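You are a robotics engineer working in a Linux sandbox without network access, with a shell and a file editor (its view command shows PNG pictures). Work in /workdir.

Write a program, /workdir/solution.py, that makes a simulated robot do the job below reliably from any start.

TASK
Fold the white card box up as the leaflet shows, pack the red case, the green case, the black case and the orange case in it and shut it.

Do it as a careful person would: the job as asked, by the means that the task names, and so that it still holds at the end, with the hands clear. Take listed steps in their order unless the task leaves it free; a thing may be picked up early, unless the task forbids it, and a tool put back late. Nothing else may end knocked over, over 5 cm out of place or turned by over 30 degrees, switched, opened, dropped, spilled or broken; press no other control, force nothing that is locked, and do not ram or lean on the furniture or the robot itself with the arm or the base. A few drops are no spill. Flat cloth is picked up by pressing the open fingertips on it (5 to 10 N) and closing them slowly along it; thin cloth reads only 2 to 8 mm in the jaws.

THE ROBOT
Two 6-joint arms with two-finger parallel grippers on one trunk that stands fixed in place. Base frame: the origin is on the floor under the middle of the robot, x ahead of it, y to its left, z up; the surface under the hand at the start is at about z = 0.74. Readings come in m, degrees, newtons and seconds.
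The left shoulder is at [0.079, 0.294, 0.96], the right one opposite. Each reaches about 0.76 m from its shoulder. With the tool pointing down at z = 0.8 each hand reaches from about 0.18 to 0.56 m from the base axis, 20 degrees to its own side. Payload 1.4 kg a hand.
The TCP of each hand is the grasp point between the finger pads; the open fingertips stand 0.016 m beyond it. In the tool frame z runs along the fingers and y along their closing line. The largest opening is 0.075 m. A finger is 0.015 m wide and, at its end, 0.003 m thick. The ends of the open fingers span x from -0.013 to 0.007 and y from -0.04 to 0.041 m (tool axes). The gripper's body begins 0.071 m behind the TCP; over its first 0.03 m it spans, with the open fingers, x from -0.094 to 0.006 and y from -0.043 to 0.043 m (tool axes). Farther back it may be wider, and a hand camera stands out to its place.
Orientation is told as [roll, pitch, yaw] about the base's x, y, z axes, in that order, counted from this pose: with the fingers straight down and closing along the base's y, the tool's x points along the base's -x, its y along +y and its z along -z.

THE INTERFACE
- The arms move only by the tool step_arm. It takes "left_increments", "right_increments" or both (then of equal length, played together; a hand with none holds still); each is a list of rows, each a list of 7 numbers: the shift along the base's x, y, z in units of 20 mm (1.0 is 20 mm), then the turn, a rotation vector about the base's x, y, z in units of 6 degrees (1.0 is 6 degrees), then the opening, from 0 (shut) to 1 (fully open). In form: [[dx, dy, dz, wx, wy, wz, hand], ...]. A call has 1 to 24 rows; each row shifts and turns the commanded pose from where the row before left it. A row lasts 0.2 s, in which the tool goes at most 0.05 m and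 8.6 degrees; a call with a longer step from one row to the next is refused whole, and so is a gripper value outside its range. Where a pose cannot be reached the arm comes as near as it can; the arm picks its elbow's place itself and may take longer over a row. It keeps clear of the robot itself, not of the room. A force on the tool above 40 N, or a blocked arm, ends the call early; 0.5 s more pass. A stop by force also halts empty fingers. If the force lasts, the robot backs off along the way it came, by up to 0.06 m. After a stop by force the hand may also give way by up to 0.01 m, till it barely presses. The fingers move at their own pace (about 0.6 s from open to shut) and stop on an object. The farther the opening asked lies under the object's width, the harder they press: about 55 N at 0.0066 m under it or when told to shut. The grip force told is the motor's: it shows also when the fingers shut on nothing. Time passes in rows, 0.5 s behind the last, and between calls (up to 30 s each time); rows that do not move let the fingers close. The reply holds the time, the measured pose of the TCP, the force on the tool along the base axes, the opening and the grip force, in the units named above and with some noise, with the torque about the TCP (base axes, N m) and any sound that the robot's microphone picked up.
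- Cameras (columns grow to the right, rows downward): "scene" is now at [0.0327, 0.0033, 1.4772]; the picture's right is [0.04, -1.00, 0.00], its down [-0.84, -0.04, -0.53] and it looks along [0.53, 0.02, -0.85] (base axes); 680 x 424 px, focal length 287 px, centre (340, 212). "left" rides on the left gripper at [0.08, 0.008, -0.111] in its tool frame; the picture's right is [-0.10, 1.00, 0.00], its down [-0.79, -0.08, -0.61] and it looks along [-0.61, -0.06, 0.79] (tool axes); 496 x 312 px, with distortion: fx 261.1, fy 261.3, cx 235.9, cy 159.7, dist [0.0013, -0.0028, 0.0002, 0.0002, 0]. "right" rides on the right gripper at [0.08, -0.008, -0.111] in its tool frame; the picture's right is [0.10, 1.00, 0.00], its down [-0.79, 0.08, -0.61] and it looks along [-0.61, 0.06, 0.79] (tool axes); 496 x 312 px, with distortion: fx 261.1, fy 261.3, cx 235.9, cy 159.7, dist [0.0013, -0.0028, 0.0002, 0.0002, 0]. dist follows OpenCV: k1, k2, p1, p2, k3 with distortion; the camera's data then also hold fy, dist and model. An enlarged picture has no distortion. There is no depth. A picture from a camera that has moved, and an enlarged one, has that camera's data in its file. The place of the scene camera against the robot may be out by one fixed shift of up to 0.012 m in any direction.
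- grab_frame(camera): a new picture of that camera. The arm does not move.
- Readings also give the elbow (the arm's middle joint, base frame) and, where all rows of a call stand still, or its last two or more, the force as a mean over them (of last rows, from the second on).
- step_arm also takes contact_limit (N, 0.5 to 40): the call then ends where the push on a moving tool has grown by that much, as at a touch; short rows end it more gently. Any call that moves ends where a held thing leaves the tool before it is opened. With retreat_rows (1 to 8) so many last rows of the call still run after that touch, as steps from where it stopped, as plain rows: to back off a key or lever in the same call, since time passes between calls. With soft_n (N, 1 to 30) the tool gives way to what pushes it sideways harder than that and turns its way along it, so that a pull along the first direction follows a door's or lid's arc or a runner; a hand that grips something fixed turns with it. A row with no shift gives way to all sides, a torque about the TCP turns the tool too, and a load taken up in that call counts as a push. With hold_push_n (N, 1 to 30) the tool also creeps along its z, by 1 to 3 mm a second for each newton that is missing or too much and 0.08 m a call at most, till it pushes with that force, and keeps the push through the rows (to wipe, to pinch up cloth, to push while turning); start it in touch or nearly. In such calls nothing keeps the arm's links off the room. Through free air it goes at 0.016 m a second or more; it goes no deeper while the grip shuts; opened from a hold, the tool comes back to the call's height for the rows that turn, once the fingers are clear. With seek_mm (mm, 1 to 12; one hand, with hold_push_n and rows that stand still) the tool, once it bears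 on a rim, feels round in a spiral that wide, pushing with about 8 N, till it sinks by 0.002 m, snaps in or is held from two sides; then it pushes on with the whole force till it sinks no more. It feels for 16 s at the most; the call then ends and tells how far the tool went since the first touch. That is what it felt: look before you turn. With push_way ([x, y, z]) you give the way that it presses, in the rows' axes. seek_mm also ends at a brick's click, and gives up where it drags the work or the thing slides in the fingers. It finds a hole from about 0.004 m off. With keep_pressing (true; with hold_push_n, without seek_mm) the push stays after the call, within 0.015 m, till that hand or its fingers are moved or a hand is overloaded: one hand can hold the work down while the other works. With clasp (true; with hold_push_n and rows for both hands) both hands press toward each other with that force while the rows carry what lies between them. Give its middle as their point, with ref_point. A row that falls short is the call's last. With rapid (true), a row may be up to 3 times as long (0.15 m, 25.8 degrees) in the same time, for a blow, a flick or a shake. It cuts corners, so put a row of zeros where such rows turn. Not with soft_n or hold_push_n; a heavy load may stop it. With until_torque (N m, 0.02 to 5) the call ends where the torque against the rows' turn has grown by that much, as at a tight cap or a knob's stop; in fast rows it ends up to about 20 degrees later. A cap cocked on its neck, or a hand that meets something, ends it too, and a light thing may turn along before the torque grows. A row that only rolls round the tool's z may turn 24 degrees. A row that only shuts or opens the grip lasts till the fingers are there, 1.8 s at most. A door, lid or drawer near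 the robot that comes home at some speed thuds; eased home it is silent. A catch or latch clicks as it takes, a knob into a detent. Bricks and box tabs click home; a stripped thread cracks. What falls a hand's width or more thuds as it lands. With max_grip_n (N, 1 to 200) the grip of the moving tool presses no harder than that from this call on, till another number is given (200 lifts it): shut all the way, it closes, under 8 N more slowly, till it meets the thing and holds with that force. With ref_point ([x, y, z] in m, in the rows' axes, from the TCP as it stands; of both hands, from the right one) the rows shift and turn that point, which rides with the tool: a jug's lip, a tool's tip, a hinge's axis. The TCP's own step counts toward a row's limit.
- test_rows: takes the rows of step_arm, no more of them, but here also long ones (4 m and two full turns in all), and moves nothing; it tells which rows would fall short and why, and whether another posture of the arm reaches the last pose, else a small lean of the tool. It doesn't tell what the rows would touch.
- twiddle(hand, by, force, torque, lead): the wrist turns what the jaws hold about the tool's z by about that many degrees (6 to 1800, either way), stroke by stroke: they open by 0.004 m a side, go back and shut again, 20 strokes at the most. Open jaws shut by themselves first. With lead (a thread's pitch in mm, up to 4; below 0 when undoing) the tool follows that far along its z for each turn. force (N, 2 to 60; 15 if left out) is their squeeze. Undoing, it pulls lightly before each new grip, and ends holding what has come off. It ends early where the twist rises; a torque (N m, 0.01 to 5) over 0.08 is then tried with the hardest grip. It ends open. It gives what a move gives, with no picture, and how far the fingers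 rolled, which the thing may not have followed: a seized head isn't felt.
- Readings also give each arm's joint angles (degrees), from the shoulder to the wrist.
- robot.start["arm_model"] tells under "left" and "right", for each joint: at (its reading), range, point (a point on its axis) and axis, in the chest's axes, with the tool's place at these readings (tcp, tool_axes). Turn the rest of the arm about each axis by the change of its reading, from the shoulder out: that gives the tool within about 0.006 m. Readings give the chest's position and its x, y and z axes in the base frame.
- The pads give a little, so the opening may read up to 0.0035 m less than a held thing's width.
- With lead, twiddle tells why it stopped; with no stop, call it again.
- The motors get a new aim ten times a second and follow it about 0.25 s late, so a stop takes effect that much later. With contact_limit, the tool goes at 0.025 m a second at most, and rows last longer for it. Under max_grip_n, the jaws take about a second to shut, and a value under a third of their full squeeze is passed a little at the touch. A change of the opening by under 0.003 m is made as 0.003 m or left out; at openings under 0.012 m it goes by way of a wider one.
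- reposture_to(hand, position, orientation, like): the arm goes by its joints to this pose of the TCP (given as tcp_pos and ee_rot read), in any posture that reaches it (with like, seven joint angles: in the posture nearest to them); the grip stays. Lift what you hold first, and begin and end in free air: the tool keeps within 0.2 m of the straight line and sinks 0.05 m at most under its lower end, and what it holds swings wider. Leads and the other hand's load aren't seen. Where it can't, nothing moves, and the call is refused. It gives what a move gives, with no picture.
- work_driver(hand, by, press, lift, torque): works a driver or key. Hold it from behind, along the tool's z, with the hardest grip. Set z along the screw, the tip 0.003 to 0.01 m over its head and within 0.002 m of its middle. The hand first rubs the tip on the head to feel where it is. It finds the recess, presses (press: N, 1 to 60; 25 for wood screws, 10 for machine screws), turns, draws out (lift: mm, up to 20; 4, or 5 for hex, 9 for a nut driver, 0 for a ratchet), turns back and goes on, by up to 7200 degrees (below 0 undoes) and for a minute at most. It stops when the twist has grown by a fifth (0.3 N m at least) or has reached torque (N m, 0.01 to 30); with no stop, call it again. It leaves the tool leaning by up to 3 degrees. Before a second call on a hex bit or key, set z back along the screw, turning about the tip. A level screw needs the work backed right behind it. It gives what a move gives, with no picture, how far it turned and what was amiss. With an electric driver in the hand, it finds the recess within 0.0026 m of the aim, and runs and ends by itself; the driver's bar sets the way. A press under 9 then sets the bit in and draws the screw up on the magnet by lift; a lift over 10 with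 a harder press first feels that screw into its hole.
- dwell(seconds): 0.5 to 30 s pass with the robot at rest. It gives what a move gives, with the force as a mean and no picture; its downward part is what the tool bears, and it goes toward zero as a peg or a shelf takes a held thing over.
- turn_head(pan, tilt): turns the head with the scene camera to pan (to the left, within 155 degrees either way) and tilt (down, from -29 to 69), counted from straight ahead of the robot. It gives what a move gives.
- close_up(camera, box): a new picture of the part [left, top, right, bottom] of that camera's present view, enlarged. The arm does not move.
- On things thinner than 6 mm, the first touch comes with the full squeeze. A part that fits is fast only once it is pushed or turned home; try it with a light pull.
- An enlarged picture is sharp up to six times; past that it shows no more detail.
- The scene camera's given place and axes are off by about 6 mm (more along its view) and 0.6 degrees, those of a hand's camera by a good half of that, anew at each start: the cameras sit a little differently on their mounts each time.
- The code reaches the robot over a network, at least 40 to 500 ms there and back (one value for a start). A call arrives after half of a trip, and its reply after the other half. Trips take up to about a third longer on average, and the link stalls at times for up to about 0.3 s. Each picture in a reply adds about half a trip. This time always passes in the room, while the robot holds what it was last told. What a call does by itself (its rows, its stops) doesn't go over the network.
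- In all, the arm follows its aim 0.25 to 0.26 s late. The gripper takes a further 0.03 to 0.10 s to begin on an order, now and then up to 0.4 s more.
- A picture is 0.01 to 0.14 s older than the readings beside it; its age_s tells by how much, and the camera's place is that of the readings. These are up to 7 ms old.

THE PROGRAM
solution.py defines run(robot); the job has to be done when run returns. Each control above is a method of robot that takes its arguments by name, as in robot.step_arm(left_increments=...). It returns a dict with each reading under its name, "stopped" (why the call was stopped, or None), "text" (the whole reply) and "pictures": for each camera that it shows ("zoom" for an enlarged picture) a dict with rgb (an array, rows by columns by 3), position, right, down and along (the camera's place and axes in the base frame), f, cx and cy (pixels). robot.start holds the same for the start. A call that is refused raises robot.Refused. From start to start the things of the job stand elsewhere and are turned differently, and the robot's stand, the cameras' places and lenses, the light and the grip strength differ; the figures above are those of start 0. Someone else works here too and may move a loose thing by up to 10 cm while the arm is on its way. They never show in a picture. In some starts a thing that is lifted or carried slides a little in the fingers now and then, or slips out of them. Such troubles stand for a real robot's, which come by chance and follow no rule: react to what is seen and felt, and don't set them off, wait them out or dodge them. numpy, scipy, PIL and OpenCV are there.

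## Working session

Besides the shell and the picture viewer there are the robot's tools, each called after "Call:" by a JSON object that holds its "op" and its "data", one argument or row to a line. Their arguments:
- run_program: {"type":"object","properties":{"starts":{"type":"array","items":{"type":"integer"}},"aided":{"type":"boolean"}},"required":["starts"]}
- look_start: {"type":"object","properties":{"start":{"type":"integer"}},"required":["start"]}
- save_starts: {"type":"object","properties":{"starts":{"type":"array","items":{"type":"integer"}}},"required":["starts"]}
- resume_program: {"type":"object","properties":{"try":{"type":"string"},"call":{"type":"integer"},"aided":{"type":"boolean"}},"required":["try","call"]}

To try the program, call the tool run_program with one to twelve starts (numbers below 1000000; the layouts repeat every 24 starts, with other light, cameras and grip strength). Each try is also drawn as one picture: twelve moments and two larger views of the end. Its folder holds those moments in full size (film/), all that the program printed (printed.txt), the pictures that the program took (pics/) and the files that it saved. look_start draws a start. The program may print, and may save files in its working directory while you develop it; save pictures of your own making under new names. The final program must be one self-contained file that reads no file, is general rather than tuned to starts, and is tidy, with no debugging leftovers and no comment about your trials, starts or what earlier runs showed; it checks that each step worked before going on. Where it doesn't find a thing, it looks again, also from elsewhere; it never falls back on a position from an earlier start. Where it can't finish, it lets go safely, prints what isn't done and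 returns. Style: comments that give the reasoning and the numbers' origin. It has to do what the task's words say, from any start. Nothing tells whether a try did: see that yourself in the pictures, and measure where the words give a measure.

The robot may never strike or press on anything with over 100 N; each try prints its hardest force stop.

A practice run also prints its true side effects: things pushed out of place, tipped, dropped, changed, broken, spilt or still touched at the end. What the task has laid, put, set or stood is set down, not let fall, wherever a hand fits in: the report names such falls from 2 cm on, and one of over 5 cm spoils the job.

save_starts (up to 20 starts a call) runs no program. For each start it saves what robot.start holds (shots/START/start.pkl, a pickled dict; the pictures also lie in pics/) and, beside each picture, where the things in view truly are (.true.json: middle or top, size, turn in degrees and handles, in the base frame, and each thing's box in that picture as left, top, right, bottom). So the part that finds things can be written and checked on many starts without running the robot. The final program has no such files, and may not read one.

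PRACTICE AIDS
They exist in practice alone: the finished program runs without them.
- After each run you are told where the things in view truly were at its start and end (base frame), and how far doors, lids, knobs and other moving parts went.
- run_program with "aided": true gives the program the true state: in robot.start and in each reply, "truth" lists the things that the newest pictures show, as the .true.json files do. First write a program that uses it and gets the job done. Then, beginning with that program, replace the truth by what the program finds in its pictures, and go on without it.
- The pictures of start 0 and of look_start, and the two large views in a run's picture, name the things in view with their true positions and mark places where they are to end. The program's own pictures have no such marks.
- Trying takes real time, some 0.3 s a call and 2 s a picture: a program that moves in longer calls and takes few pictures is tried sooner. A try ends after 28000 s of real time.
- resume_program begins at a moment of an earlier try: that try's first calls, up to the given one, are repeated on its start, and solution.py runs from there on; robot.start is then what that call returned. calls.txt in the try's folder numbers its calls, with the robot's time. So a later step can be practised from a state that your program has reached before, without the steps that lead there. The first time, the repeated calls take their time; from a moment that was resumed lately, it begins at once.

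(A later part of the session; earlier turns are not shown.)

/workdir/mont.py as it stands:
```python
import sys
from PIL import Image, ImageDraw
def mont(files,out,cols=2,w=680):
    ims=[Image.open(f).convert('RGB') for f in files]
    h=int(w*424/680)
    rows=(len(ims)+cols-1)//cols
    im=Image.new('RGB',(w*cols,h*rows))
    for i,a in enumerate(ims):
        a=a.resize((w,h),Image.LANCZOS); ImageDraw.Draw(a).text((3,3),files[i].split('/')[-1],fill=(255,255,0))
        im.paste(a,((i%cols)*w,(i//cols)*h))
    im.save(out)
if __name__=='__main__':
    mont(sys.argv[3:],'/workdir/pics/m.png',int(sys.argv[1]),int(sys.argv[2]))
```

```bash
cd /workdir; cat src/f_plan.py src/g_fold.py src/h_ears.py
```

```text
# ---------------------------------------------------------------- keeping clear

def balls(hand, way):
    """Centres and radii of balls round the arm at a waypoint, the fingers' ends left out.

    There are two sets of centres: the true pose, and the command that lies beyond it under a
    push. The robot's own check for self-contact goes by the command.
    """
    g = way.gap * 500
    on_tool = np.array([(-45, 0, -112, 50), (-45, 0, -150, 38), (80, 0, -127, 24), (35, 0, -125, 14)] + [
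        ball for s in (1, -1) for ball in
        [(-10, s * (g + 3), -25, 16), (-22, s * (g + 8), -55, 28), (-40, s * (g + 8), -95, 32)]]) / 1000

    def centres(q):
        joints, _, p, R = chain(hand, q)
        links = [joints[a] + t * (joints[a + 1] - joints[a])
                 for a, parts in ((1, (0.6,)), (2, (0, .2, .4, .6, .8)), (3, (0, .5, 1))) for t in parts]
        return np.vstack([p + on_tool[:, :3] @ R.T, links])

    q = inverse(hand, way.p, way.R)
    true = centres(q)
    told = centres(q + bending(hand, q, way)) if way.push.any() else true
    return np.array([true, told]), np.r_[on_tool[:, 3], np.array([40, 50, 40, 40, 45, 55, 55, 55, 55]) / 1000]


def all_balls(hand, ways):
    parts = [balls(hand, w) for w in ways]
    return np.concatenate([c for c, _ in parts], axis=1), np.concatenate([r for _, r in parts])


def apart(a, b):
    return (np.linalg.norm(a[0][:, :, None] - b[0][:, None], axis=3) - a[1][:, None] - b[1]).min()


def finger_room(way, points):
    """About how far the nearest of these points is from the hand."""
    if len(points) == 0:
        return 1.0
    x, y, z = ((points - way.p) @ way.R).T
    y, back = abs(y) - way.gap / 2, -z
    thickness = np.interp(back, [0, 0.028, 0.08], [0.002, 0.007, 0.025])
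    finger = np.max([z, x - 0.007, (-0.005 - back - x) * 0.7, -0.09 - x, y - thickness, -y], axis=0)
    body = np.max([0.085 - back, x - 0.01, -0.096 - x, y - 0.04], axis=0)
    camera = np.linalg.norm(np.c_[x - 0.08, y + way.gap / 2, z + 0.127], axis=1) - 0.026
    return min(finger.min(), body.min(), camera.min())


def room(hand, way, points=()):
    """The least margin (m) to joint limits, the robot's own plate, the table and these points."""
    joints = spare(hand, way.p, way.R) - 2
    if joints < 0:
        return -1.0
    centres, radii = balls(hand, way)
    plate = np.hypot(np.maximum(centres[..., 0] - 0.155, 0), np.maximum(centres[..., 2] - 0.895, 0)) - radii
    table = (centres[0, :, 2] - radii)[:4] - TABLE - 0.025
    return min(joints * 0.002, plate.min(), table.min(), finger_room(way, points))


def tool_at(point, R, gap=0.0, finger=0, push=(0, 0, 0)):
    """The waypoint that puts the lowest corner of a fingertip (0: of both, shut) at a point."""
    corner = np.array([-0.006 * np.clip(R[2, 0] / 0.1, -1, 1), finger * gap / 2, 0])
    return Way(point - R @ corner, R, gap, push)


def other(hand):
    return HANDS[hand == "left"]


class Hands(Eyes):
    """Moves from place to place, and the hold on the box."""

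    angles = {}

    def obstacles(self, leave=()):
        return self.box(standing_edges(self.angles, leave))

    def safe_height(self):
        return max(TABLE + 0.06, self.obstacles()[:, 2].max(initial=0) + 0.035)

    def swing(self, hand, a, b):
        """Waypoints from a to b with the joints turning evenly."""
        qa, qb = inverse(hand, a.p, a.R), inverse(hand, b.p, b.R)
        count = int(deg(abs(qb - qa).max()) / 4) + 1
        ways = []
        for t in np.arange(1, count + 1) / count:
            p, R = forward(hand, qa + t * (qb - qa))
            p[2] = max(p[2], a.p[2] + t * (b.p[2] - a.p[2]))
            ways.append(Way(p, R, a.gap + t * (b.gap - a.gap)))
        return ways

    def raised(self, hand, way):
        """The same pose, higher than the box; drawn in toward the shoulder if the arm is too short."""
        p = np.r_[way.p[:2], max(way.p[2], self.safe_height())]
        for _ in range(20):
            if spare(hand, p, way.R) > 1:
                break
            p = p + 0.005 * unit([0.06 - p[0], 0.3 * SIDE[hand] - p[1], 0])
        return Way(p, way.R, way.gap)

    def routes(self, hand, start, end):
        """Ways up, across and down: direct, drawn aside, and by the parking place."""
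        first, last = self.raised(hand, start), self.raised(hand, end)
        aside = [self.raised(hand, Way(w.p + [0, 0.06 * SIDE[hand], 0], w.R, w.gap)) for w in (first, last)]
        for stops in ([], aside, [Way(*PARK[hand], end.gap)]):
            if all(spare(hand, w.p, w.R) > 0 for w in stops):
                across = [w for a, b in zip([first] + stops, stops + [last]) for w in self.swing(hand, a, b)]
                yield [first] + across + [Way(end.p, end.R, end.gap)]

    def flights(self, ends):
        """Paths that take one hand or both to their waypoints, together or in turn: the roomiest first."""
        options = {h: self.routes(h, self.arm[h].goal, ends[h]) if h in ends else [[self.arm[h].goal]] for h in HANDS}
        options = [[(r, [balls(h, w) for w in r], min([room(h, w) for w in r[1:-2]] + [0.0])) for r in o] for h, o in options.items()]
        found = []
        for (left, left_balls, left_room), (right, right_balls, right_room) in product(*options):
            n, m = len(left), len(right)
            orders = [(np.linspace(0, n - 1, max(n, m)).round(), np.linspace(0, m - 1, max(n, m)).round()),
                      (np.arange(n + m - 1), np.arange(n + m - 1) - n + 1), (np.arange(n + m - 1) - m + 1, np.arange(n + m - 1))]
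            for i, k in orders[:3 if len(ends) == 2 else 1]:
                i, k = np.clip(i, 0, n - 1).astype(int), np.clip(k, 0, m - 1).astype(int)
                gaps = [apart(left_balls[a], right_balls[b]) for a, b in zip(i[::2], k[::2])]
                tight = np.sum(np.maximum(0.05 - np.array(gaps), 0) ** 2)
                paths = {"left": [left[a] for a in i], "right": [right[b] for b in k]}
                found.append((10 * tight - left_room - right_room + 2e-4 * len(i), {h: paths[h] for h in ends}))
        return [paths for _, paths in sorted(found, key=lambda option: option[0])]

    def allowed(self, paths, then=None):
        """Ask the robot whether it would pass through these poses, each hand 3 mm nearer to the other."""
        rows = {}
        for h in paths:
            count = min(len(paths[h]), 24 - len(then[h]) if then else 24)
            ways = [paths[h][i] for i in np.linspace(0, len(paths[h]) - 1, count).round().astype(int)] + (then[h] if then else [])
            rows[h + "_increments"] = self.arm[h].trial_rows(ways, [0, -0.003 * SIDE[h] * bool(then), 0])
        try:
            text = self.robot.test_rows(**rows)["text"]
        except self.robot.Refused as e:
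            print(e)
            return False
        if "fall short" in text: print('      ', text[:20], text[text.index('('):][:80])
        return "fall short" not in text

    def plan_flight(self, ends, then=None, tries=8):
        return next((paths for paths in self.flights(ends)[:tries] if self.allowed(paths, then)), None)

    def fly(self, ends):
        paths = self.plan_flight(ends)
        if paths is None:
            raise Trouble("no free way for the arms")
        self.travel(paths)

    def park(self, hands=HANDS):
        """Hands out of the head camera's way."""
        ends = {h: Way(*PARK[h], self.arm[h].goal.gap) for h in hands if np.linalg.norm(self.arm[h].goal.p - PARK[h][0]) > 0.01}
        if ends:
            self.fly(ends)

    def plan_hold(self, hand, spots, work, force=16):
        """The pose for pressing on one of these spots that keeps farthest from the other hand's work."""
        points = self.obstacles()
        busy = all_balls(other(hand), work)
        best = (-1, None)
        for rank, spot in enumerate(spots):
            for yaw in range(-120, 121, 30):
                for roll in (-35, -20, 0, 20, 35):
                    for pitch in (-25, -12, 0, 15):
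                        way = tool_at(self.box(*spot, CARD), from_angles(roll, pitch, yaw), push=(0, 0, -force))
                        margin = min(room(hand, way, points), 0.015)
                        if margin > max(best[0] - 0.003, -0.02):
                            gap = apart(balls(hand, way), busy)
                            score = min(margin, gap) + 0.05 * min(gap, 0.05) - 2e-5 * np.hypot(roll, pitch) - 0.001 * rank
                            best = max(best, (score, way), key=lambda pair: pair[0])
        return best

    def hold(self, hand, way, work=None):
        """Press the box on the table with the shut fingers."""
        self.fly({hand: Way(way.p + [0, 0, 0.012], way.R, 0.0), **({other(hand): work} if work else {})})
        self.move({hand: [Way(way.p, way.R), way]}, step=0.005)

    def let_go(self, hand):
        self.move({hand: [Way(), Way(self.arm[hand].goal.p + [0, 0, 0.01])]})


# ---------------------------------------------------------------- folding a panel up from the table

class Crease:
    """Waypoints for one finger's inner face at a crease, in the upright plane across it."""

    def __init__(self, box, name, hand, flip, lean, along=0.0):
        _, middle, out, outline = PANELS[name]
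        self.name, self.hand, self.flip, self.lean, self.along = name, hand, flip, lean, along
        self.length = max(((PANELS[n][3] - middle) @ out).max() for n in family(name))
        self.lift = 1.2 * np.ptp(outline @ np.cross([0, 0, 1], out)) / self.length
        self.table = 0.0
        self.put(box)

    def put(self, box):
        _, middle, out, _ = PANELS[self.name]
        self.site = Frame(*box(middle)[:2], box.yaw + np.arctan2(out[1], out[0]))

    def at(self, r, z, push=(0, 0), tilt=9, gap=0.045):
        R = rot_y(rad(tilt)) @ rot_x(rad(-self.flip * self.lean)) @ from_angles(0, 0, -90 * self.flip)
        return tool_at(self.site(r, self.along, z + self.table), self.site.R @ R, gap, self.flip, self.site.R @ [push[0], 0, push[1]])

    def finger(self, arm):
        """Where the working fingertip is: outward from the crease, and above the table."""
        p, R = arm.pose()
        r, _, z = self.site.local(2 * p - tool_at(p, R, arm.goal.gap, self.flip).p)
        return r, z - self.table

    def edge(self, angle, depth=0.0, press=None):
        """The fingertip depth below the panel's edge, pressing toward the crease and lifting by friction."""
        c, s = np.cos(rad(angle)), np.sin(rad(angle))
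        lift = self.lift * min(1, 0.5 + angle / 20) * (1 - angle / 500)
        push = (0, 0) if press is None else (-press * c - lift * s, -press * s + lift * c)
        return self.at(self.length * c + CARD / 2 * s - 0.1 * depth, self.length * s - depth, push)

    def down(self, angle, effort=1.0):
        """The fingertip on the outer face of a panel that leans far over, pushing square to it."""
        c, s = np.cos(rad(angle)), np.sin(rad(angle))
        force, reach = effort * self.lift / 0.62, 0.62 * self.length
        return self.at(reach * c + CARD / 2 * s, reach * s + CARD / 2 * (1 - c), (-force * s, force * c))

    def outline(self, top):
        ways = [self.at(self.length + 0.012, 0), self.edge(25, 0, min(2 + 2.7 * self.lift, 15)), self.edge(min(top, 90), 0.012)]
        if top < 50:
            return ways[:2]
        if self.name == "front wall":
            return ways + [self.at(0.046, 0.01, tilt=-17), self.at(0.013, 0.047, tilt=0), self.at(0.006, 0.025, tilt=0)]
        return ways + [self.down(top)]


class Folder(Hands):
    def plan_fold(self, name, spots, top, alongs=(0.0,), force=16):
        """Choose hand and poses for a fold, and the other hand's hold."""
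        points, options = self.obstacles(family(name)), []
        for hand in HANDS:
            for flip in (1, -1):
                for lean in (0, 12, 24, -12, -24):
                    for along in alongs:
                        crease = Crease(self.box, name, hand, flip, lean, along)
                        margin = min(min(room(hand, w, points) for w in crease.outline(top)), 0.012)
                        if margin > 0:
                            options.append((margin - 1e-4 * abs(lean), crease))
        options.sort(key=lambda option: -option[0])
        best = (-1, None, None)
        for hand in HANDS:
            for score, crease in [o for o in options if o[1].hand == hand][:2]:
                margin, hold = self.plan_hold(other(hand), spots, crease.outline(top), force)
                if margin > 0:
                    best = max(best, (score + margin, crease, hold), key=lambda option: option[0])
        return best

    def reach_edge(self, crease, angle, depth):
        """Bring the fingertip to the edge of a panel that stands at this angle; a low one along the table."""
        hand = crease.hand
        r, z = crease.length * np.cos(rad(angle)), crease.length * np.sin(rad(angle)) - depth
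        down = -2 if z < 0.003 else 0
        self.move({hand: [crease.at(r + 0.012, z), crease.at(r + 0.010, z, (0, down))]}, step=0.005)
        if down:
            crease.table += crease.finger(self.arm[hand])[1]
        self.move({hand: crease.at(r, z, (-1, down))}, step=0.004)

    def pry(self, crease):
        """Bend a flat panel far enough that a gap stays under its edge."""
        hand, arm, length = crease.hand, self.arm[crease.hand], crease.length
        press = min(2 + 2.7 * crease.lift, 15)
        self.reach_edge(crease, 0, 0)
        self.move({hand: crease.at(length, 0, (-press, -2))})
        print('  pry', press, crease.table * 1000, np.array(crease.finger(arm)) * 1000, arm.load() @ crease.site.R)
        for angle in range(12, 66, 6):
            self.move({hand: [crease.edge(angle - d, 0, press) for d in ((8, 4, 0) if angle == 12 else (0,))]})
            r, z = crease.finger(arm)
            print('     ', angle, np.array([r, z]) * 1000, round(deg(np.arcsin(min(1, z / length)))), arm.load() @ crease.site.R)
            if np.hypot(r, z) < length - 0.01:
                self.move({hand: [crease.at(r, z + 0.005), crease.at(length + 0.012, z + 0.005)]})
                return
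            if z > length * np.sin(rad(36 if crease.name == 'wall top' else 25)):
                break
        self.move({hand: [crease.edge(4, 0, 0.7 * press), crease.at(length + 0.010, 0.004)]}, step=0.004)

    def bend(self, crease, start, top):
        """Get under the raised edge, push the panel on to top degrees, and ease it back.

        Let go at once, the panel snaps back and loses some of its set.
        """
        hand, length = crease.hand, crease.length
        depth = min(length * np.sin(rad(start)), 0.35 * length)
        self.reach_edge(crease, start, depth)
        ways = [crease.edge(a, max(depth, min(0.35 * length, 0.012)), crease.lift * np.interp(a, [10, 60], [1.8, 0.3]))
                for a in (30, 50, 70) if a > start + 5]
        ways += [crease.down(a) for a in (92, 114, 136, 158) if a < top + 5]
        self.follow(hand, ways)
        back = [crease.down(130, 0.5), crease.down(100, 0.2), crease.down(60, 0)]
        if top > 170:
            self.move({hand: crease.down(top, 2.2)}, step=0.003)
            back.insert(0, crease.down(160, 0.7))
        self.peek(crease.name)
        self.move({hand: back}, step=0.003)


# ---------------------------------------------------------------- the ears

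class Gate:
    """The two fingers astride a side wall: the inner one sweeps the ear in, the outer one backs the wall."""

    # mm beyond the ear's crease and inward from the wall, opening, outward lean, push along and across
    SWEEP = [(40, -26, 20, 17, 0, 0), (40, 0, 20, 17, 0, 0.8), (33, 18, 24, 17, -0.6, 0.7), (20, 27, 55, 10, -1.2, 0),
             (2, 27, 60, 4, -1.4, -0.5), (-11, 26, 60, 3, -1.4, -0.6), (-12, 25, 28, 3, -1.4, 0), (-28, 25, 28, 3, -2.3, 0)]
    BACK = [(-12, 25, 28, 3, 0, 0), (-4, 28, 55, 3, 0, 0), (16, 28, 55, 3, 0, 0)]

    def __init__(self, name, hand, flip, pitch):
        self.name, self.hand, self.flip, self.pitch = name, hand, flip, pitch
        self.end, self.side = np.sign(PANELS[name][1][:2])

    def axes(self, beyond):
        """The tool's axes, and how far the finger's leading edge stands before its middle at the ear's top."""
        pitch = self.pitch * np.interp(beyond, [15, 40], [1, 0.4 if self.pitch > 15 else 1])
        R = rot_y(rad(self.end * pitch)) @ from_angles(0, 0, 90 - 90 * self.flip)
        rim = np.array([[6, 0, 0], [6, 0, -17], [-6, 0, 0], [-23, 0, -17]]) @ R.T
        return R, (-self.end * rim[:, 0]).max()

    def ways(self, box, table):
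        """Waypoints by the inner finger's leading edge, its tip 22 mm above the table."""
        out = []
        for beyond, inward, gap, lean, along, across in table:
            R, lead = self.axes(beyond)
            R = rot_x(rad(-self.side * lean)) @ R
            point = np.array([self.end * (58.5 + beyond + lead), self.side * (86.5 - inward), 22])
            middle = (point + gap / 2 * self.side * R[:, 1] * np.sign(R[1, 1])) / 1000
            out.append(Way(box(middle), box.R @ R, gap / 1000, box.R @ [self.end * along, -self.side * across, 0]))
        return out


class Ears(Folder):
    def plan_ear(self, name):
        points = self.obstacles(family(PANELS[name][0]))
        side = np.sign(PANELS[name][1][1])
        best = (-1, None, None)
        for hand in HANDS:
            options = []
            for flip in (1, -1):
                for pitch in (-20, -10, 0, 10, 20, 30):
                    gate = Gate(name, hand, flip, pitch)
                    ways = gate.ways(self.box, [Gate.SWEEP[i] for i in (0, 2, 3, 4, 7)])
                    margin = min(min(room(hand, w, points) for w in ways), 0.006)
                    options.append((margin - 5e-4 * gate.axes(0)[1] - 5e-5 * abs(pitch), margin, gate, ways))
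            score, margin, gate, ways = max(options, key=lambda option: option[0])
            if margin > 0:
                margin, hold = self.plan_hold(other(hand), [(0, -0.04 * side), (0, -0.02 * side)], ways)
                if margin > 0:
                    best = max(best, (score + margin, gate, hold), key=lambda option: option[0])
        return best

    def sweep_ear(self, gate):
        hand, ways = gate.hand, gate.ways(self.box, Gate.SWEEP)
        self.fly({hand: ways[0]})
        for part in (ways[1:3], ways[3:5], ways[5:7], ways[7:]):
            self.move({hand: part}, step=0.006)
            self.trace(hand)
            self.peek(gate.name)
        self.move({hand: gate.ways(self.box, Gate.BACK)}, step=0.004)
```

```bash
cd /workdir; cat src/i_carry.py src/j_wall.py src/k_lid.py src/z_dev.py src/x1.py; cat mk.sh
```

```text
# ---------------------------------------------------------------- moving the box and the cases

def between(a, b, t):
    return Frame(a.x + t * (b.x - a.x), a.y + t * (b.y - a.y), a.yaw + t * wrap(b.yaw - a.yaw))


def riding(frame, grip, lift=0.0, gap=None):
    """The waypoint of a grip that is given in a frame."""
    return Way(frame(grip.p) + [0, 0, lift], frame.R @ grip.R, grip.gap if gap is None else gap)


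class Carrier(Ears):
    def wall_grips(self):
        """Grips from above on the standing walls, 22 mm deep, in the box frame."""
        for name in ("left side", "right side"):
            angle, s = self.angles.get(name, 0), np.sign(PANELS[name][1][1])
            if angle > 55:
                for lean in (90 - angle, 0):
                    for yaw in (0, 180):
                        for pitch in (0, 15, -15):
                            point = np.array([0, s * (0.0865 + 0.02 * np.sin(rad(lean))), 0.021])
                            yield name, Way(point, rot_x(rad(-s * lean)) @ from_angles(0, pitch, yaw), 0.035), 1e-4 * abs(pitch) + 0.002 * (lean == 0)

    def plan_carry(self, target):
        best = (-1, None, None)
        for name, grip, cost in self.wall_grips():
            points = self.obstacles([name])
            for hand in HANDS:
                margins = [room(hand, riding(self.box, grip), points)]
                margins += [room(hand, riding(between(self.box, target, t), grip)) for t in (0.33, 0.67, 1)]
                best = max(best, (min(*margins, 0.012) - cost, hand, grip), key=lambda option: option[0])
        return best

    def carry(self, hand, grip, target):
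        """Slide the box to a new place by one of its walls."""
        self.fly({hand: riding(self.box, grip)})
        self.move({hand: Way(gap=0.0)}, rest=4, max_grip_n=20)
        self.trace(hand)
        count = int(max(np.hypot(target.x - self.box.x, target.y - self.box.y) / 0.03, abs(wrap(target.yaw - self.box.yaw)) / 0.15)) + 1
        path = [riding(between(self.box, target, t), grip, 0.004, 0.0) for t in np.linspace(0, 1, count + 1)]
        self.move({hand: path + [riding(target, grip, 0, 0.0)]}, step=0.01, spin=3.0)
        self.trace(hand)
        self.move({hand: Way(gap=grip.gap)}, rest=2)
        self.box = target

    def move_case(self, hand, grip, start, end):
        self.fly({hand: riding(start, grip, 0.025, 0.062)})
        self.move({hand: riding(start, grip, 0, 0.062)}, step=0.008)
        self.move({hand: Way(gap=0.0)}, rest=4, max_grip_n=15)
        self.trace(hand)
        self.fly({hand: riding(end, grip, 0.015, 0.0)})
        self.trace(hand)
        self.move({hand: [riding(end, grip, 0, 0.0), Way(push=(0, 0, -1.5))]}, step=0.005)
        self.move({hand: Way(gap=0.050)}, rest=2)
        self.move({hand: riding(end, grip, 0.03, 0.050)})

    def plan_case(self, hand, start, ends, points=()):
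        best = (-1, None, None)
        for quarter in range(4):
            for pitch in (0, -15, -30, 15):
                grip = Way((0, 0, 0.006), from_angles(0, pitch, 90 * quarter), 0.062)
                first = room(hand, riding(start, grip))
                for end in ends:
                    score = min(first, room(hand, riding(end, grip, 0, 0.05), points), 0.01) - 1e-4 * abs(pitch)
                    best = max(best, (score, grip, end), key=lambda option: option[0])
        return best


# ---------------------------------------------------------------- the front wall

class Roller(Carrier):
    def kink(self, crease):
        """Pinch the standing wall's upper part and bend it in against the wall."""
        hand = crease.hand

        def pinch(wall, tilt, gap, push=(0, 0)):
            r, z = 0.046 * np.cos(rad(wall)), 0.046 * np.sin(rad(wall)) + CARD / 2
            return crease.at(r + max(gap, CARD) / 2, z, push, tilt, max(gap, CARD)).after(Way(gap=0)), gap

        def held(wall, tilt, gap=0.0, push=(0, 0)):
            way = crease.at(0.046 * np.cos(rad(wall)) + gap / 2, 0.046 * np.sin(rad(wall)) + CARD / 2, push, tilt, gap)
            return way

        self.move({hand: [held(78, 9, 0.02, (-1, 0)), held(78, 9, 0.02, (-1, 0)), held(78, 9, 0.0)]}, step=0.006, max_grip_n=30, rest=3)
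        self.trace(hand); self.peek('front wall')
        self.move({hand: [held(55, -5), held(30, -12), held(8, -17, 0, (0, -2))]}, step=0.004, spin=3.0, rest=1)
        self.trace(hand); self.peek('front wall')
        self.move({hand: [held(20, -10), held(33, 0)]}, step=0.004, spin=3.0)
        self.move({hand: held(33, 0, 0.03)}, rest=2)
        self.move({hand: Way(self.arm[hand].goal.p + [0, 0, 0.06])})
        self.peek('front wall')

    def roll_over(self, crease):
        """The outer finger stands the wall up, then the inner one rolls its upper part down over the ears."""
        hand = crease.hand

        def tip(r, z, tilt, gap, *push):
            """By the tip of the finger that is nearer to the floor's middle."""
            return crease.at((r + gap * np.cos(rad(tilt))) / 1000, (z - gap * np.sin(rad(tilt))) / 1000, push or (0, 0), tilt, gap / 1000)

        self.fly({hand: tip(72, 50, 20, 44)})
        self.move({hand: [tip(53, 53, 20, 44, -0.5, 0), tip(33, 61, 20, 44, -1.4, 0), tip(12, 65, 20, 44, -2, -1.2),
                          tip(-9, 61, 20, 44, -2, -3), tip(-20, 55, 20, 44, -1, -6)]}, step=0.005)
        self.trace(hand); self.peek('front wall')
        self.angles.update({"front wall": 78, "wall top": 66, "inner wall": 19})
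        self.let_go(other(hand))
        for name in ("left side", "right side"):
            self.press_side(other(hand), name)
            self.trace(hand); self.peek('front wall')
        self.park([other(hand)])
        checkpoint(self, 'seated')
        self.roll_home(crease)

    def roll_home(self, crease):
        hand = crease.hand

        def tip(r, z, tilt, gap, *push):
            """By the tip of the finger that is nearer to the floor's middle."""
            return crease.at((r + gap * np.cos(rad(tilt))) / 1000, (z - gap * np.sin(rad(tilt))) / 1000, push or (0, 0), tilt, gap / 1000)

        self.move({hand: [tip(-25, 45, 15, 36, 1, -6.5), tip(-28, 35, 8, 32, 1, -7.5), tip(-27, 25, 0, 30, 1, -6.5)]}, step=0.004, max_grip_n=200)
        self.trace(hand); self.peek('front wall')
        self.move({hand: [tip(-31, 13, 0, 33, 0.5, -6), tip(-31, 3, 0, 33, 0, -4)]}, step=0.004)
        self.trace(hand); self.peek('front wall')
        self.move({hand: tip(-4, 3, 0, 0, 0, -2)}, rest=4, step=0.005)
        checkpoint(self, 'shut')
        for gap in (0.0, 0.0045, 0.008, 0.0112):
            self.move({hand: Way(gap=gap, push=(0, 0, -2))}, rest=6)
            self.trace(hand); self.peek('front wall')
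            print(self.reply[hand + '_grip_force'])
        self.move({hand: tip(-14, 3, 0, 22)}, rest=2)
        self.trace(hand); self.peek('front wall')
        self.move({hand: tip(-35, 6, 0, 60)}, rest=2)

    def press_side(self, hand, name):
        """Push a side wall upright for a moment, clear of the other hand."""
        points, there = self.obstacles([name]), balls(other(hand), self.arm[other(hand)].goal)
        back = -np.sign(PANELS[name][1][1])
        best = (-1, None)
        for flip in (1, -1):
            for lean in (-30, -20, -10, 0, 10, 20, 30):
                for along in (0, 0.015, 0.03):
                    crease = Crease(self.box, name, hand, flip, lean, back * along)
                    ways = [crease.at(0.026, 0.028, (0, 0), 5, 0.04), crease.at(0.001, 0.028, (-2.2, 0), 0, 0.03)]
                    margin = min(min(room(hand, w, points) for w in ways), 0.008)
                    if margin > 0:
                        margin = min(margin, *(apart(balls(hand, w), there) for w in ways))
                    best = max(best, (margin - 0.05 * along - 2e-5 * abs(lean), ways, flip, lean, along), key=lambda option: option[0])
        print(name, best[0], best[2:])
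        ways = best[1]
        self.fly({hand: ways[0]})
        self.move({hand: ways[1]}, step=0.005, rest=1)
        self.trace(hand); self.peek('front wall')
        self.move({hand: ways[0]}, step=0.006)

    def plan_press_top(self, hand):
        """Shut fingers that lean over the floor, their sloping edge across the top of the front wall."""
        there = balls(other(hand), self.arm[other(hand)].goal)
        best = (-1, None)
        for v in (-0.07, -0.055, -0.04, 0.04, 0.055, 0.07):
            for yaw in (-30, -15, 0, 15, 30):
                for pitch in (20, 28, 36):
                    for roll in (-20, -10, 0, 10, 20):
                        R = self.box.R @ from_angles(roll, pitch, yaw)
                        way = Way(self.box(-0.055, v, 0.048) - R @ [-0.014, 0, -0.008], R, 0.0)
                        margin = min(room(hand, way), 0.01)
                        if margin > 0:
                            margin += min(apart(balls(hand, way), there), 0.03) - 1e-4 * (abs(roll) + pitch) - 0.05 * abs(v)
                        best = max(best, (margin, way, v, yaw, pitch, roll), key=lambda option: option[0])
        print(best[0], best[2:], apart(balls(hand, best[1]), there))
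        return best[1]


# ---------------------------------------------------------------- the lid

class Hinge(Crease):
    """The back wall and the lid as one long panel, pushed by the shut fingers' side."""

    def __init__(self, box, hand, flip, lean, along):
        super().__init__(box, "back wall", hand, flip, lean, along)
        self.length, self.lift = 0.1585, 1.35

    def at(self, r, z, push=(0, 0), tilt=32):
        return super().at(r, z, push, tilt, 0.0)

    def on_flap(self, angle, gap):
        """The fingers astride the flap, 25 mm deep, with the back wall raised by angle."""
        bend = 0.6 * angle
        slope = rad(angle + bend + 97)
        r, z = sum(length * np.array([np.cos(a), np.sin(a)]) for length, a in ((0.043, rad(angle)), (0.112, rad(angle + bend)), (0.008, slope)))
        lift = self.lift * min(angle / 14, 1)
        way = self.at(r, z + CARD / 2, (-lift * np.sin(rad(angle)), lift * np.cos(rad(angle))), 90 - deg(slope))
        way.gap = gap
        return way

    def path(self, table):
        return [self.at(r / 1000, z / 1000, (-inward, -down)) for r, z, inward, down in table]

    RAISE = [(150, 28, 3, -0.7), (128, 50, 2.2, 0), (102, 58, 1.8, 0), (72, 60, 1.6, 0)]
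    STAND = [(48, 60, 3, 0), (28, 60, 3.8, 0), (10, 60, 4, 0), (-6, 60, 4.5, 0)]

    def on_lid(self, slope, reach, short=0.0, more=0.0):
        """The fingertips on the lid, reach from its crease; slope is the lid's angle to the table."""
        c, s = np.cos(rad(slope)), np.sin(rad(slope))
        inward = 0.08 / 0.043
        down = max(0.155 - inward * reach * s, 0) / (reach * c) + more
        return self.at(short - reach * c + 0.0035 * s, 0.0445 + reach * s + 0.0015 * c,
                       (-max(inward, 0.22 / (0.043 + reach * s) * (slope > 45)), -down), np.interp(slope, [0, 60], [10, 32]))


class Closer(Roller):
    def paddles(self, hand, yaws, force):
        """Poses of the shut fingers with their sloping edge across the top of the front wall."""
        for v, yaw, pitch, roll in product((-0.06, -0.03, 0, 0.03, 0.06), yaws, (24, 34), (-15, 0, 15)):
            R = self.box.R @ from_angles(roll, pitch, yaw)
            way = Way(self.box(-0.055, v, 0.046) - R @ [-0.014, 0, -0.008], R, 0.0, (0, 0, -force))
            if room(hand, way) > 0.004:
                yield way, 1e-4 * (abs(roll) + 0.3 * abs(wrap(yaw, 180)))


import pickle, glob, sys
from PIL import Image
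np.set_printoptions(precision=2, suppress=True, linewidth=200)
class Tap:
    def __init__(s, robot, n=0):
        s._r = robot; s.n = n; s.start = robot.start; s.Refused = robot.Refused; s.truth = robot.start.get('truth'); s.t = 0
    def __getattr__(s, name):
        f = getattr(s._r, name)
        def g(**k):
            s.n += 1
            r = f(**k)
            if r.get('pictures'): s.truth = r.get('truth')
            s.t = r.get('time', s.t)
            return r
        return g
def checkpoint(j, name):
    d = {k: v for k, v in j.__dict__.items() if k != 'robot'}
    pickle.dump((j.robot.n, plainify(d)), open(f'ck_{name}.pkl', 'wb')); print('CK', name, j.robot.n, j.robot.t)
def plainify(o):
    if type(o).__name__ in ('Arm', 'Way', 'Frame', 'View'): return {'__c': type(o).__name__, 'd': plainify(o.__dict__)}
    if isinstance(o, dict): return {k: plainify(v) for k, v in o.items()}
    if isinstance(o, (list, tuple)): return type(o)(plainify(v) for v in o)
    return o
def revive(o):
    if isinstance(o, dict) and '__c' in o:
        c = globals()[o['__c']]; x = c.__new__(c); x.__dict__.update(revive(o['d'])); o['__c'] == 'Way' and x.__dict__.setdefault('twist', np.zeros(3)); return x
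    if isinstance(o, dict): return {k: revive(v) for k, v in o.items()}
    if isinstance(o, (list, tuple)): return type(o)(revive(v) for v in o)
    return o
def restore(cls, robot, run, name):
    n, d = pickle.load(open(glob.glob(f'/workdir/runs/{run:03d}_*/ck_{name}.pkl')[0], 'rb'))
    j = cls.__new__(cls); j.__dict__.update(revive(d)); j.robot = Tap(robot, n); return j
def state(j):
    t = j.robot.truth or []
    sh = lambda n: ''.join(w[0] for w in n[15:].split()) + ('' if n[15:] != 'left side' else '')
    return ' '.join(f"{sh(o['name'])}={o['now']:.0f}" for o in t if 'now' in o and 'box' in o['name']) + ' ' + str([(o['centre'], o['yaw'] + 90, o['tilt']) for o in t if o['name'] == 'white card box'])
def snap(j, name, at=(0, 0, .02), r=.1, cam='scene'):
    v = j.look_at(j.box(np.array(at) + np.array([[r, r, 0], [-r, -r, 0], [r, -r, 0], [-r, r, 0]]) * [.6, 1, 1]), 0) if cam == 'scene' else j.look(cam)
    Image.fromarray(v.rgb).save(name + '.png')
    pickle.dump(plainify(dict(view=v, box=j.box, truth=j.robot.truth, arm=j.arm)), open(name + '.pkl', 'wb'))
    print(name, j.robot.t, state(j)); return v
def tell(j, tag, hs=HANDS):
    print(tag, *[f"{h[0]}: {j.box.local(j.arm[h].pose()[0])*1000} miss{j.arm[h].miss()@j.box.R*1000} load{j.arm[h].load()@j.box.R} gap{j.arm[h].gap*1000:.1f}" for h in hs])
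def W(j, p, rpy=None, gap=None, push=(0, 0, 0), off=(0, 0, 0)):
    R = j.box.R @ (from_angles(*rpy) if len(np.shape(rpy)) == 1 else rpy)
    return Way(j.box(np.array(p) / 1000) - R @ np.array(off) / 1000, R, None if gap is None else gap / 1000, j.box.R @ np.array(push, float))
def ang(j, name, at=(0, 0, .02), r=.05, save=None):
    v = j.look_at(j.box(np.array(at) + np.array([[r, r, 0], [-r, -r, 0]])), 0)
    if save: Image.fromarray(v.rgb).save(save + '.png')
    return ([o['now'] for o in j.robot.truth if o['name'] == 'white card box ' + name] or [None])[0]
def where(j):
    j.look('scene'); return [(o['centre'], round(o['yaw'] + 90, 1)) for o in j.robot.truth if o['name'] == 'white card box']

TRUE = {n: 'white card box ' + n.replace('wing', 'lid wing').replace('flap', 'lid flap') for n in PANELS}
def true_box(t):
    b = [o for o in t if o['name'] == 'white card box'][0]
    yaw = rad(b['yaw'] + 90); P = []; Q = []
    for n in ('left side', 'right side', 'front wall', 'back wall'):
        for o in t:
            if o['name'] == TRUE[n]: P.append(PANELS[n][1][:2]); Q.append(o['pivot'][:2])
    P = np.array(P + [[0, 0]]); Q = np.array(Q + [b['centre'][:2]])
    f = least_squares(lambda x: np.r_[(P @ rot_z(x[2])[:2, :2].T + x[:2] - Q).ravel(), (x[2] - yaw) * .06], [*b['centre'][:2], yaw]).x
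    return Frame(*f), b['tilt']
def cheat(j, tag=None):
    v = j.look_at(j.box(np.array([[-.15, .13, 0], [-.15, -.13, 0], [.25, .12, 0], [.25, -.12, 0]])), 0)
    t = j.robot.truth
    if not any(o['name'] == 'white card box' for o in t): j.look('scene'); t = j.robot.truth
    prior = (j.box, dict(j.angles))
    b, tilt = true_box(t); j.box = Frame(b.x + .0041, b.y + .0038, b.yaw + rad(.3))
    j.angles = dict(j.angles); j.angles.update({n: o['now'] for n in PANELS for o in t if o['name'] == TRUE[n] and 'now' in o})
    j.cases = dict(getattr(j, 'cases', {})); j.cases.update({o['name'][:-5]: Frame(o['centre'][0] + .004, o['centre'][1] + .004, rad(o['yaw'])) for o in t if o['name'].endswith(' case')})
    if tag:
        Image.fromarray(v.rgb).save(tag + '.png')
        pickle.dump(plainify(dict(view=v, box=j.box, angles=j.angles, truth=t, arm=j.arm, prior=prior)), open(tag + '.pkl', 'wb'))
    print('>', tag, round(j.robot.t), j.box, tilt, ' '.join(f"{''.join(w[0] for w in n.split()) if ' ' in n else n}={a:.0f}" for n, a in j.angles.items() if abs(a) > .5))
def tracer(j, hand):
    a = j.arm[hand]; print('   ', hand[0], (j.box.local(a.pose()[0]) * 1000).round(), 'miss', (a.miss() @ j.box.R * 1000).round(), 'push', (a.goal.push @ j.box.R).round(1), 'load', (a.load() @ j.box.R).round(1), round(a.gap * 1000, 1), *[l for l in j.reply['text'].split('\n') if 'ound' in l or 'lick' in l])
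def peek(j, name, only=None):
    j.k = getattr(j, 'k', 0) + 1
    v = j.look_at(j.box(PANELS[name][1] + np.array([[.07, .07, 0], [-.07, -.07, .05]])), 0); Image.fromarray(v.rgb).save(f'p{j.k:02d}.png')
    print('        ', j.k, ' '.join(f"{''.join(w[0] for w in n.split()) if ' ' in n else n}={o['now']:.0f}" for n in PANELS for o in j.robot.truth if o['name'] == TRUE[n] and 'now' in o and (abs(o['now']) > .5) and n in getattr(j, 'only', PANELS)))
Body.peek = peek; Body.trace = tracer
def run(robot):
    j = restore(Closer, robot, 58, 'ready'); j.k = 0; j.only = ('back wall', 'lid', 'flap', 'left wing', 'right wing', 'left back ear')
    opts = []
    for flip, lean, along in product((1, -1), (0, 12, -12), (0, .03, -.03)):
        c = Hinge(j.box, 'left', flip, lean, along)
        ways = [c.on_flap(0, .035), c.on_flap(28, 0), c.at(c.length + .012, .01), c.path(c.STAND)[-1], c.on_lid(45, .07), c.on_lid(35, .07)]
        m = min(min(room('left', w) for w in ways + [c.on_lid(0, .07, 0, 20)]), .015)
        if m > 0:
            B = all_balls('left', ways)
            for hold, cost in j.paddles('right', (135, 150, 165, 180, 195, 210, 225), 22):
                opts.append((m + min(apart(balls('right', hold), B), .04) - cost - 2e-4 * abs(lean) - .2 * abs(along), c, hold, ways))
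    opts.sort(key=lambda o: -o[0])
    for sc, c, hold, ways in opts[:10]:
        print(sc, c.flip, c.lean, c.along, j.box.local(hold.p), hold.R[:, 2] @ j.box.R)
        paths = j.plan_flight({'left': ways[0], 'right': Way(hold.p + [0, 0, .012], hold.R, 0)}, {'left': ways, 'right': [hold] * len(ways)}, 2)
        if paths: break
    j.travel(paths)
    j.move({'right': [Way(hold.p, hold.R), hold]}, step=.005); j.trace('right')
    j.move({'left': Way(gap=0)}, rest=4, max_grip_n=15); j.trace('left')
    j.move({'left': [c.on_flap(a, 0) for a in (7, 14, 21, 28)]}, step=.008, spin=3, rest=1); j.trace('left'); j.peek('back wall')
    j.move({'left': [c.on_flap(a, 0) for a in (18, 8)]}, step=.008, spin=3)
    w = c.on_flap(8, .035); w.push *= 0
    j.move({'left': [w, w, w, Way(w.p - .04 * w.R[:, 2])]}); j.peek('back wall')
    j.move({'left': [c.at(c.length + .015, .085)]})
    j.move({'left': [c.at(.175, .03), c.at(.172, .007), c.at(.158, .007, (-1.5, 0))]}, step=.008); j.peek('back wall')
    j.move({'left': c.path(c.RAISE)}, step=.008); j.trace('left'); j.peek('back wall')
    for w in c.path(c.STAND):
        j.follow('left', [w], step=.006); j.peek('back wall')
    for s, r in ((58, .04), (48, .07), (38, .073)):
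        j.move({'left': [c.on_lid(s, r)]}, step=.006); j.trace('left'); j.peek('back wall')
    j.let_go('right'); j.move({'right': Way(j.arm['right'].goal.p + j.box.R @ [-.06, 0, .03])}); j.peek('back wall')
    checkpoint(j, 'half')
    for s, sh in ((26, .004), (18, .006), (10, .005), (3, .001)):
        j.move({'left': c.on_lid(s, .075, sh)}, step=.005); j.trace('left'); j.peek('back wall')
    for f in (5, 10, 16):
        j.move({'left': c.on_lid(0, .075, 0, f)}, step=.005); j.trace('left'); j.peek('back wall')
    j.let_go('left'); j.move({'left': Way(j.arm['left'].goal.p + [0, 0, .05])}); j.peek('back wall')
    j.park(); cheat(j, 'end')
#!/bin/bash
cd /workdir/src; cat [a-w]_*.py z_dev.py $1.py > ../solution.py; python3 -m py_compile ../solution.py
```

```bash
cd /workdir; cat runs/060_start11/printed.txt | cut -c1-200; python3 mont.py 3 600 runs/060_start11/p0[1-9].png
```

```text
0.0502 1 12 0 [-0.04  0.07  0.05] [ 0.6   0.05 -0.8 ]
    r [-39.  73.  47.] miss [ 1.  7. -0.] push [  0.   0. -22.] load [ 2.2  0.4 21.5] 0.0
    l [217.  -5.   8.] miss [ 2.  1. -2.] push [0. 0. 0.] load [ 0.6 -0.3 -1.4] 2.5
    l [172.  -7. 108.] miss [ 1. -1.  2.] push [-0.6  0.   1.2] load [ 0.9 -0.4 -1.5] 2.5
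         1 lid=21 flap=97 lbe=80 lw=92 rw=96
         2 lid=6 flap=95 lbe=80 lw=92 rw=96
         3 lid=6 flap=95 lbe=80 lw=92 rw=96
    l [138. -10.  63.] miss [ 4. -4.  2.] push [-1.6  0.   0. ] load [ 2.9 -0.1  0.5] 0.0
         4 bw=18 lid=47 flap=95 lw=92 rw=96
    l [110.  -8.  65.] miss [-1. -2.  4.] push [-3.  0.  0.] load [3.6 0.1 1.3] 0.0
         5 bw=19 lid=64 flap=95 lw=92 rw=96
    l [85. -7. 66.] miss [-5. -1.  5.] push [-3.8  0.   0. ] load [3.4 0.3 1.3] 0.0
         6 bw=19 lid=88 flap=95 lw=92 rw=96
    l [ 82. -11.  64.] miss [10. -5.  3.] push [-4.  0.  0.] load [9.4 1.  6. ] 0.0
    l [ 77. -15.  65.] miss [ 5. -9.  4.] push [-6.8  0.   0. ] load [9.9 0.1 3. ] 0.0
    l [ 71. -18.  69.] miss [ -1. -12.   8.] push [-8.2  0.   0. ] load [ 9.6 -0.4  2.4] 0.0
         7 bw=30 lid=85 flap=95 lw=93 rw=97
    l [ 54. -17.  72.] miss [ -3. -11.  11.] push [-4.5  0.   0. ] load [6.5 0.  4.2] 0.0
         8 bw=45 lid=82 flap=95 lw=108 rw=109
    l [ 53. -16.  74.] miss [  9. -10.  -6.] push [-2.9  0.  -4.3] load [ 4.1 -1.5  2.9] 0.0
         9 bw=45 lid=82 flap=95 lw=108 rw=110
    l [27. -9. 95.] miss [ 9. -3. -3.] push [-2.3  0.  -1.2] load [ 4.8 -0.1  2.5] 0.0
         10 bw=55 lid=77 flap=95 lw=114 rw=116
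    l [14. -7. 91.] miss [ 7. -1. -1.] push [-1.9  0.  -1.2] load [4.2 0.2 3.2] 0.0
         11 bw=62 lid=78 flap=95 lbe=132 lw=126 rw=127
         12 bw=62 lid=78 flap=95 lbe=131 lw=126 rw=127
CK half 539 1056.2
    l [-3. -7. 86.] miss [-3. -1.  6.] push [-1.9  0.  -1.4] load [3.1 0.9 5.6] 0.0
         13 bw=63 lid=82 flap=95 lbe=132 lw=134 rw=134
    l [-9. -7. 78.] miss [-6. -1.  8.] push [-1.9  0.  -1.6] load [1.9 0.7 4.5] 0.0
         14 bw=63 lid=89 flap=95 lbe=132 lw=141 rw=141
    l [-14.  -6.  68.] miss [-8. -0.  8.] push [-1.9  0.  -1.8] load [1.7 0.9 5. ] 0.0
         15 bw=64 lid=96 flap=95 lbe=132 lw=151 rw=151
    l [-18.  -5.  60.] miss [-6.  1.  9.] push [-1.9  0.  -2. ] load [2.4 1.1 6.4] 0.0
         16 bw=65 lid=101 flap=95 lbe=132 lw=163 rw=163
    l [-20.  -5.  53.] miss [-7.  0.  5.] push [-1.9  0.  -7.1] load [1.6 0.7 9.1] 0.0
         17 bw=66 lid=106 flap=95 lbe=132 lw=172 rw=172
    l [-20.  -5.  52.] miss [-7.  1.  5.] push [ -1.9   0.  -12.1] load [ 1.9  0.8 14.6] 0.0
         18 bw=66 lid=106 flap=95 lbe=132 lw=172 rw=172
    l [-21.  -5.  51.] miss [-7.  1.  4.] push [ -1.9   0.  -18.1] load [ 1.7  0.7 20.1] 0.0
         19 bw=66 lid=106 flap=95 lbe=132 lw=172 rw=172
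         20 bw=54 lid=84 flap=95 lbe=129 lw=127 rw=127
> end 1081 (0.3681, 0.0108, 82.3 deg) 0 ls=90 lfe=90 rs=90 rfe=90 rbe=79 fw=90 wt=90 iw=90 lbe=80 flap=96 lw=102 lid=63 rw=95
```

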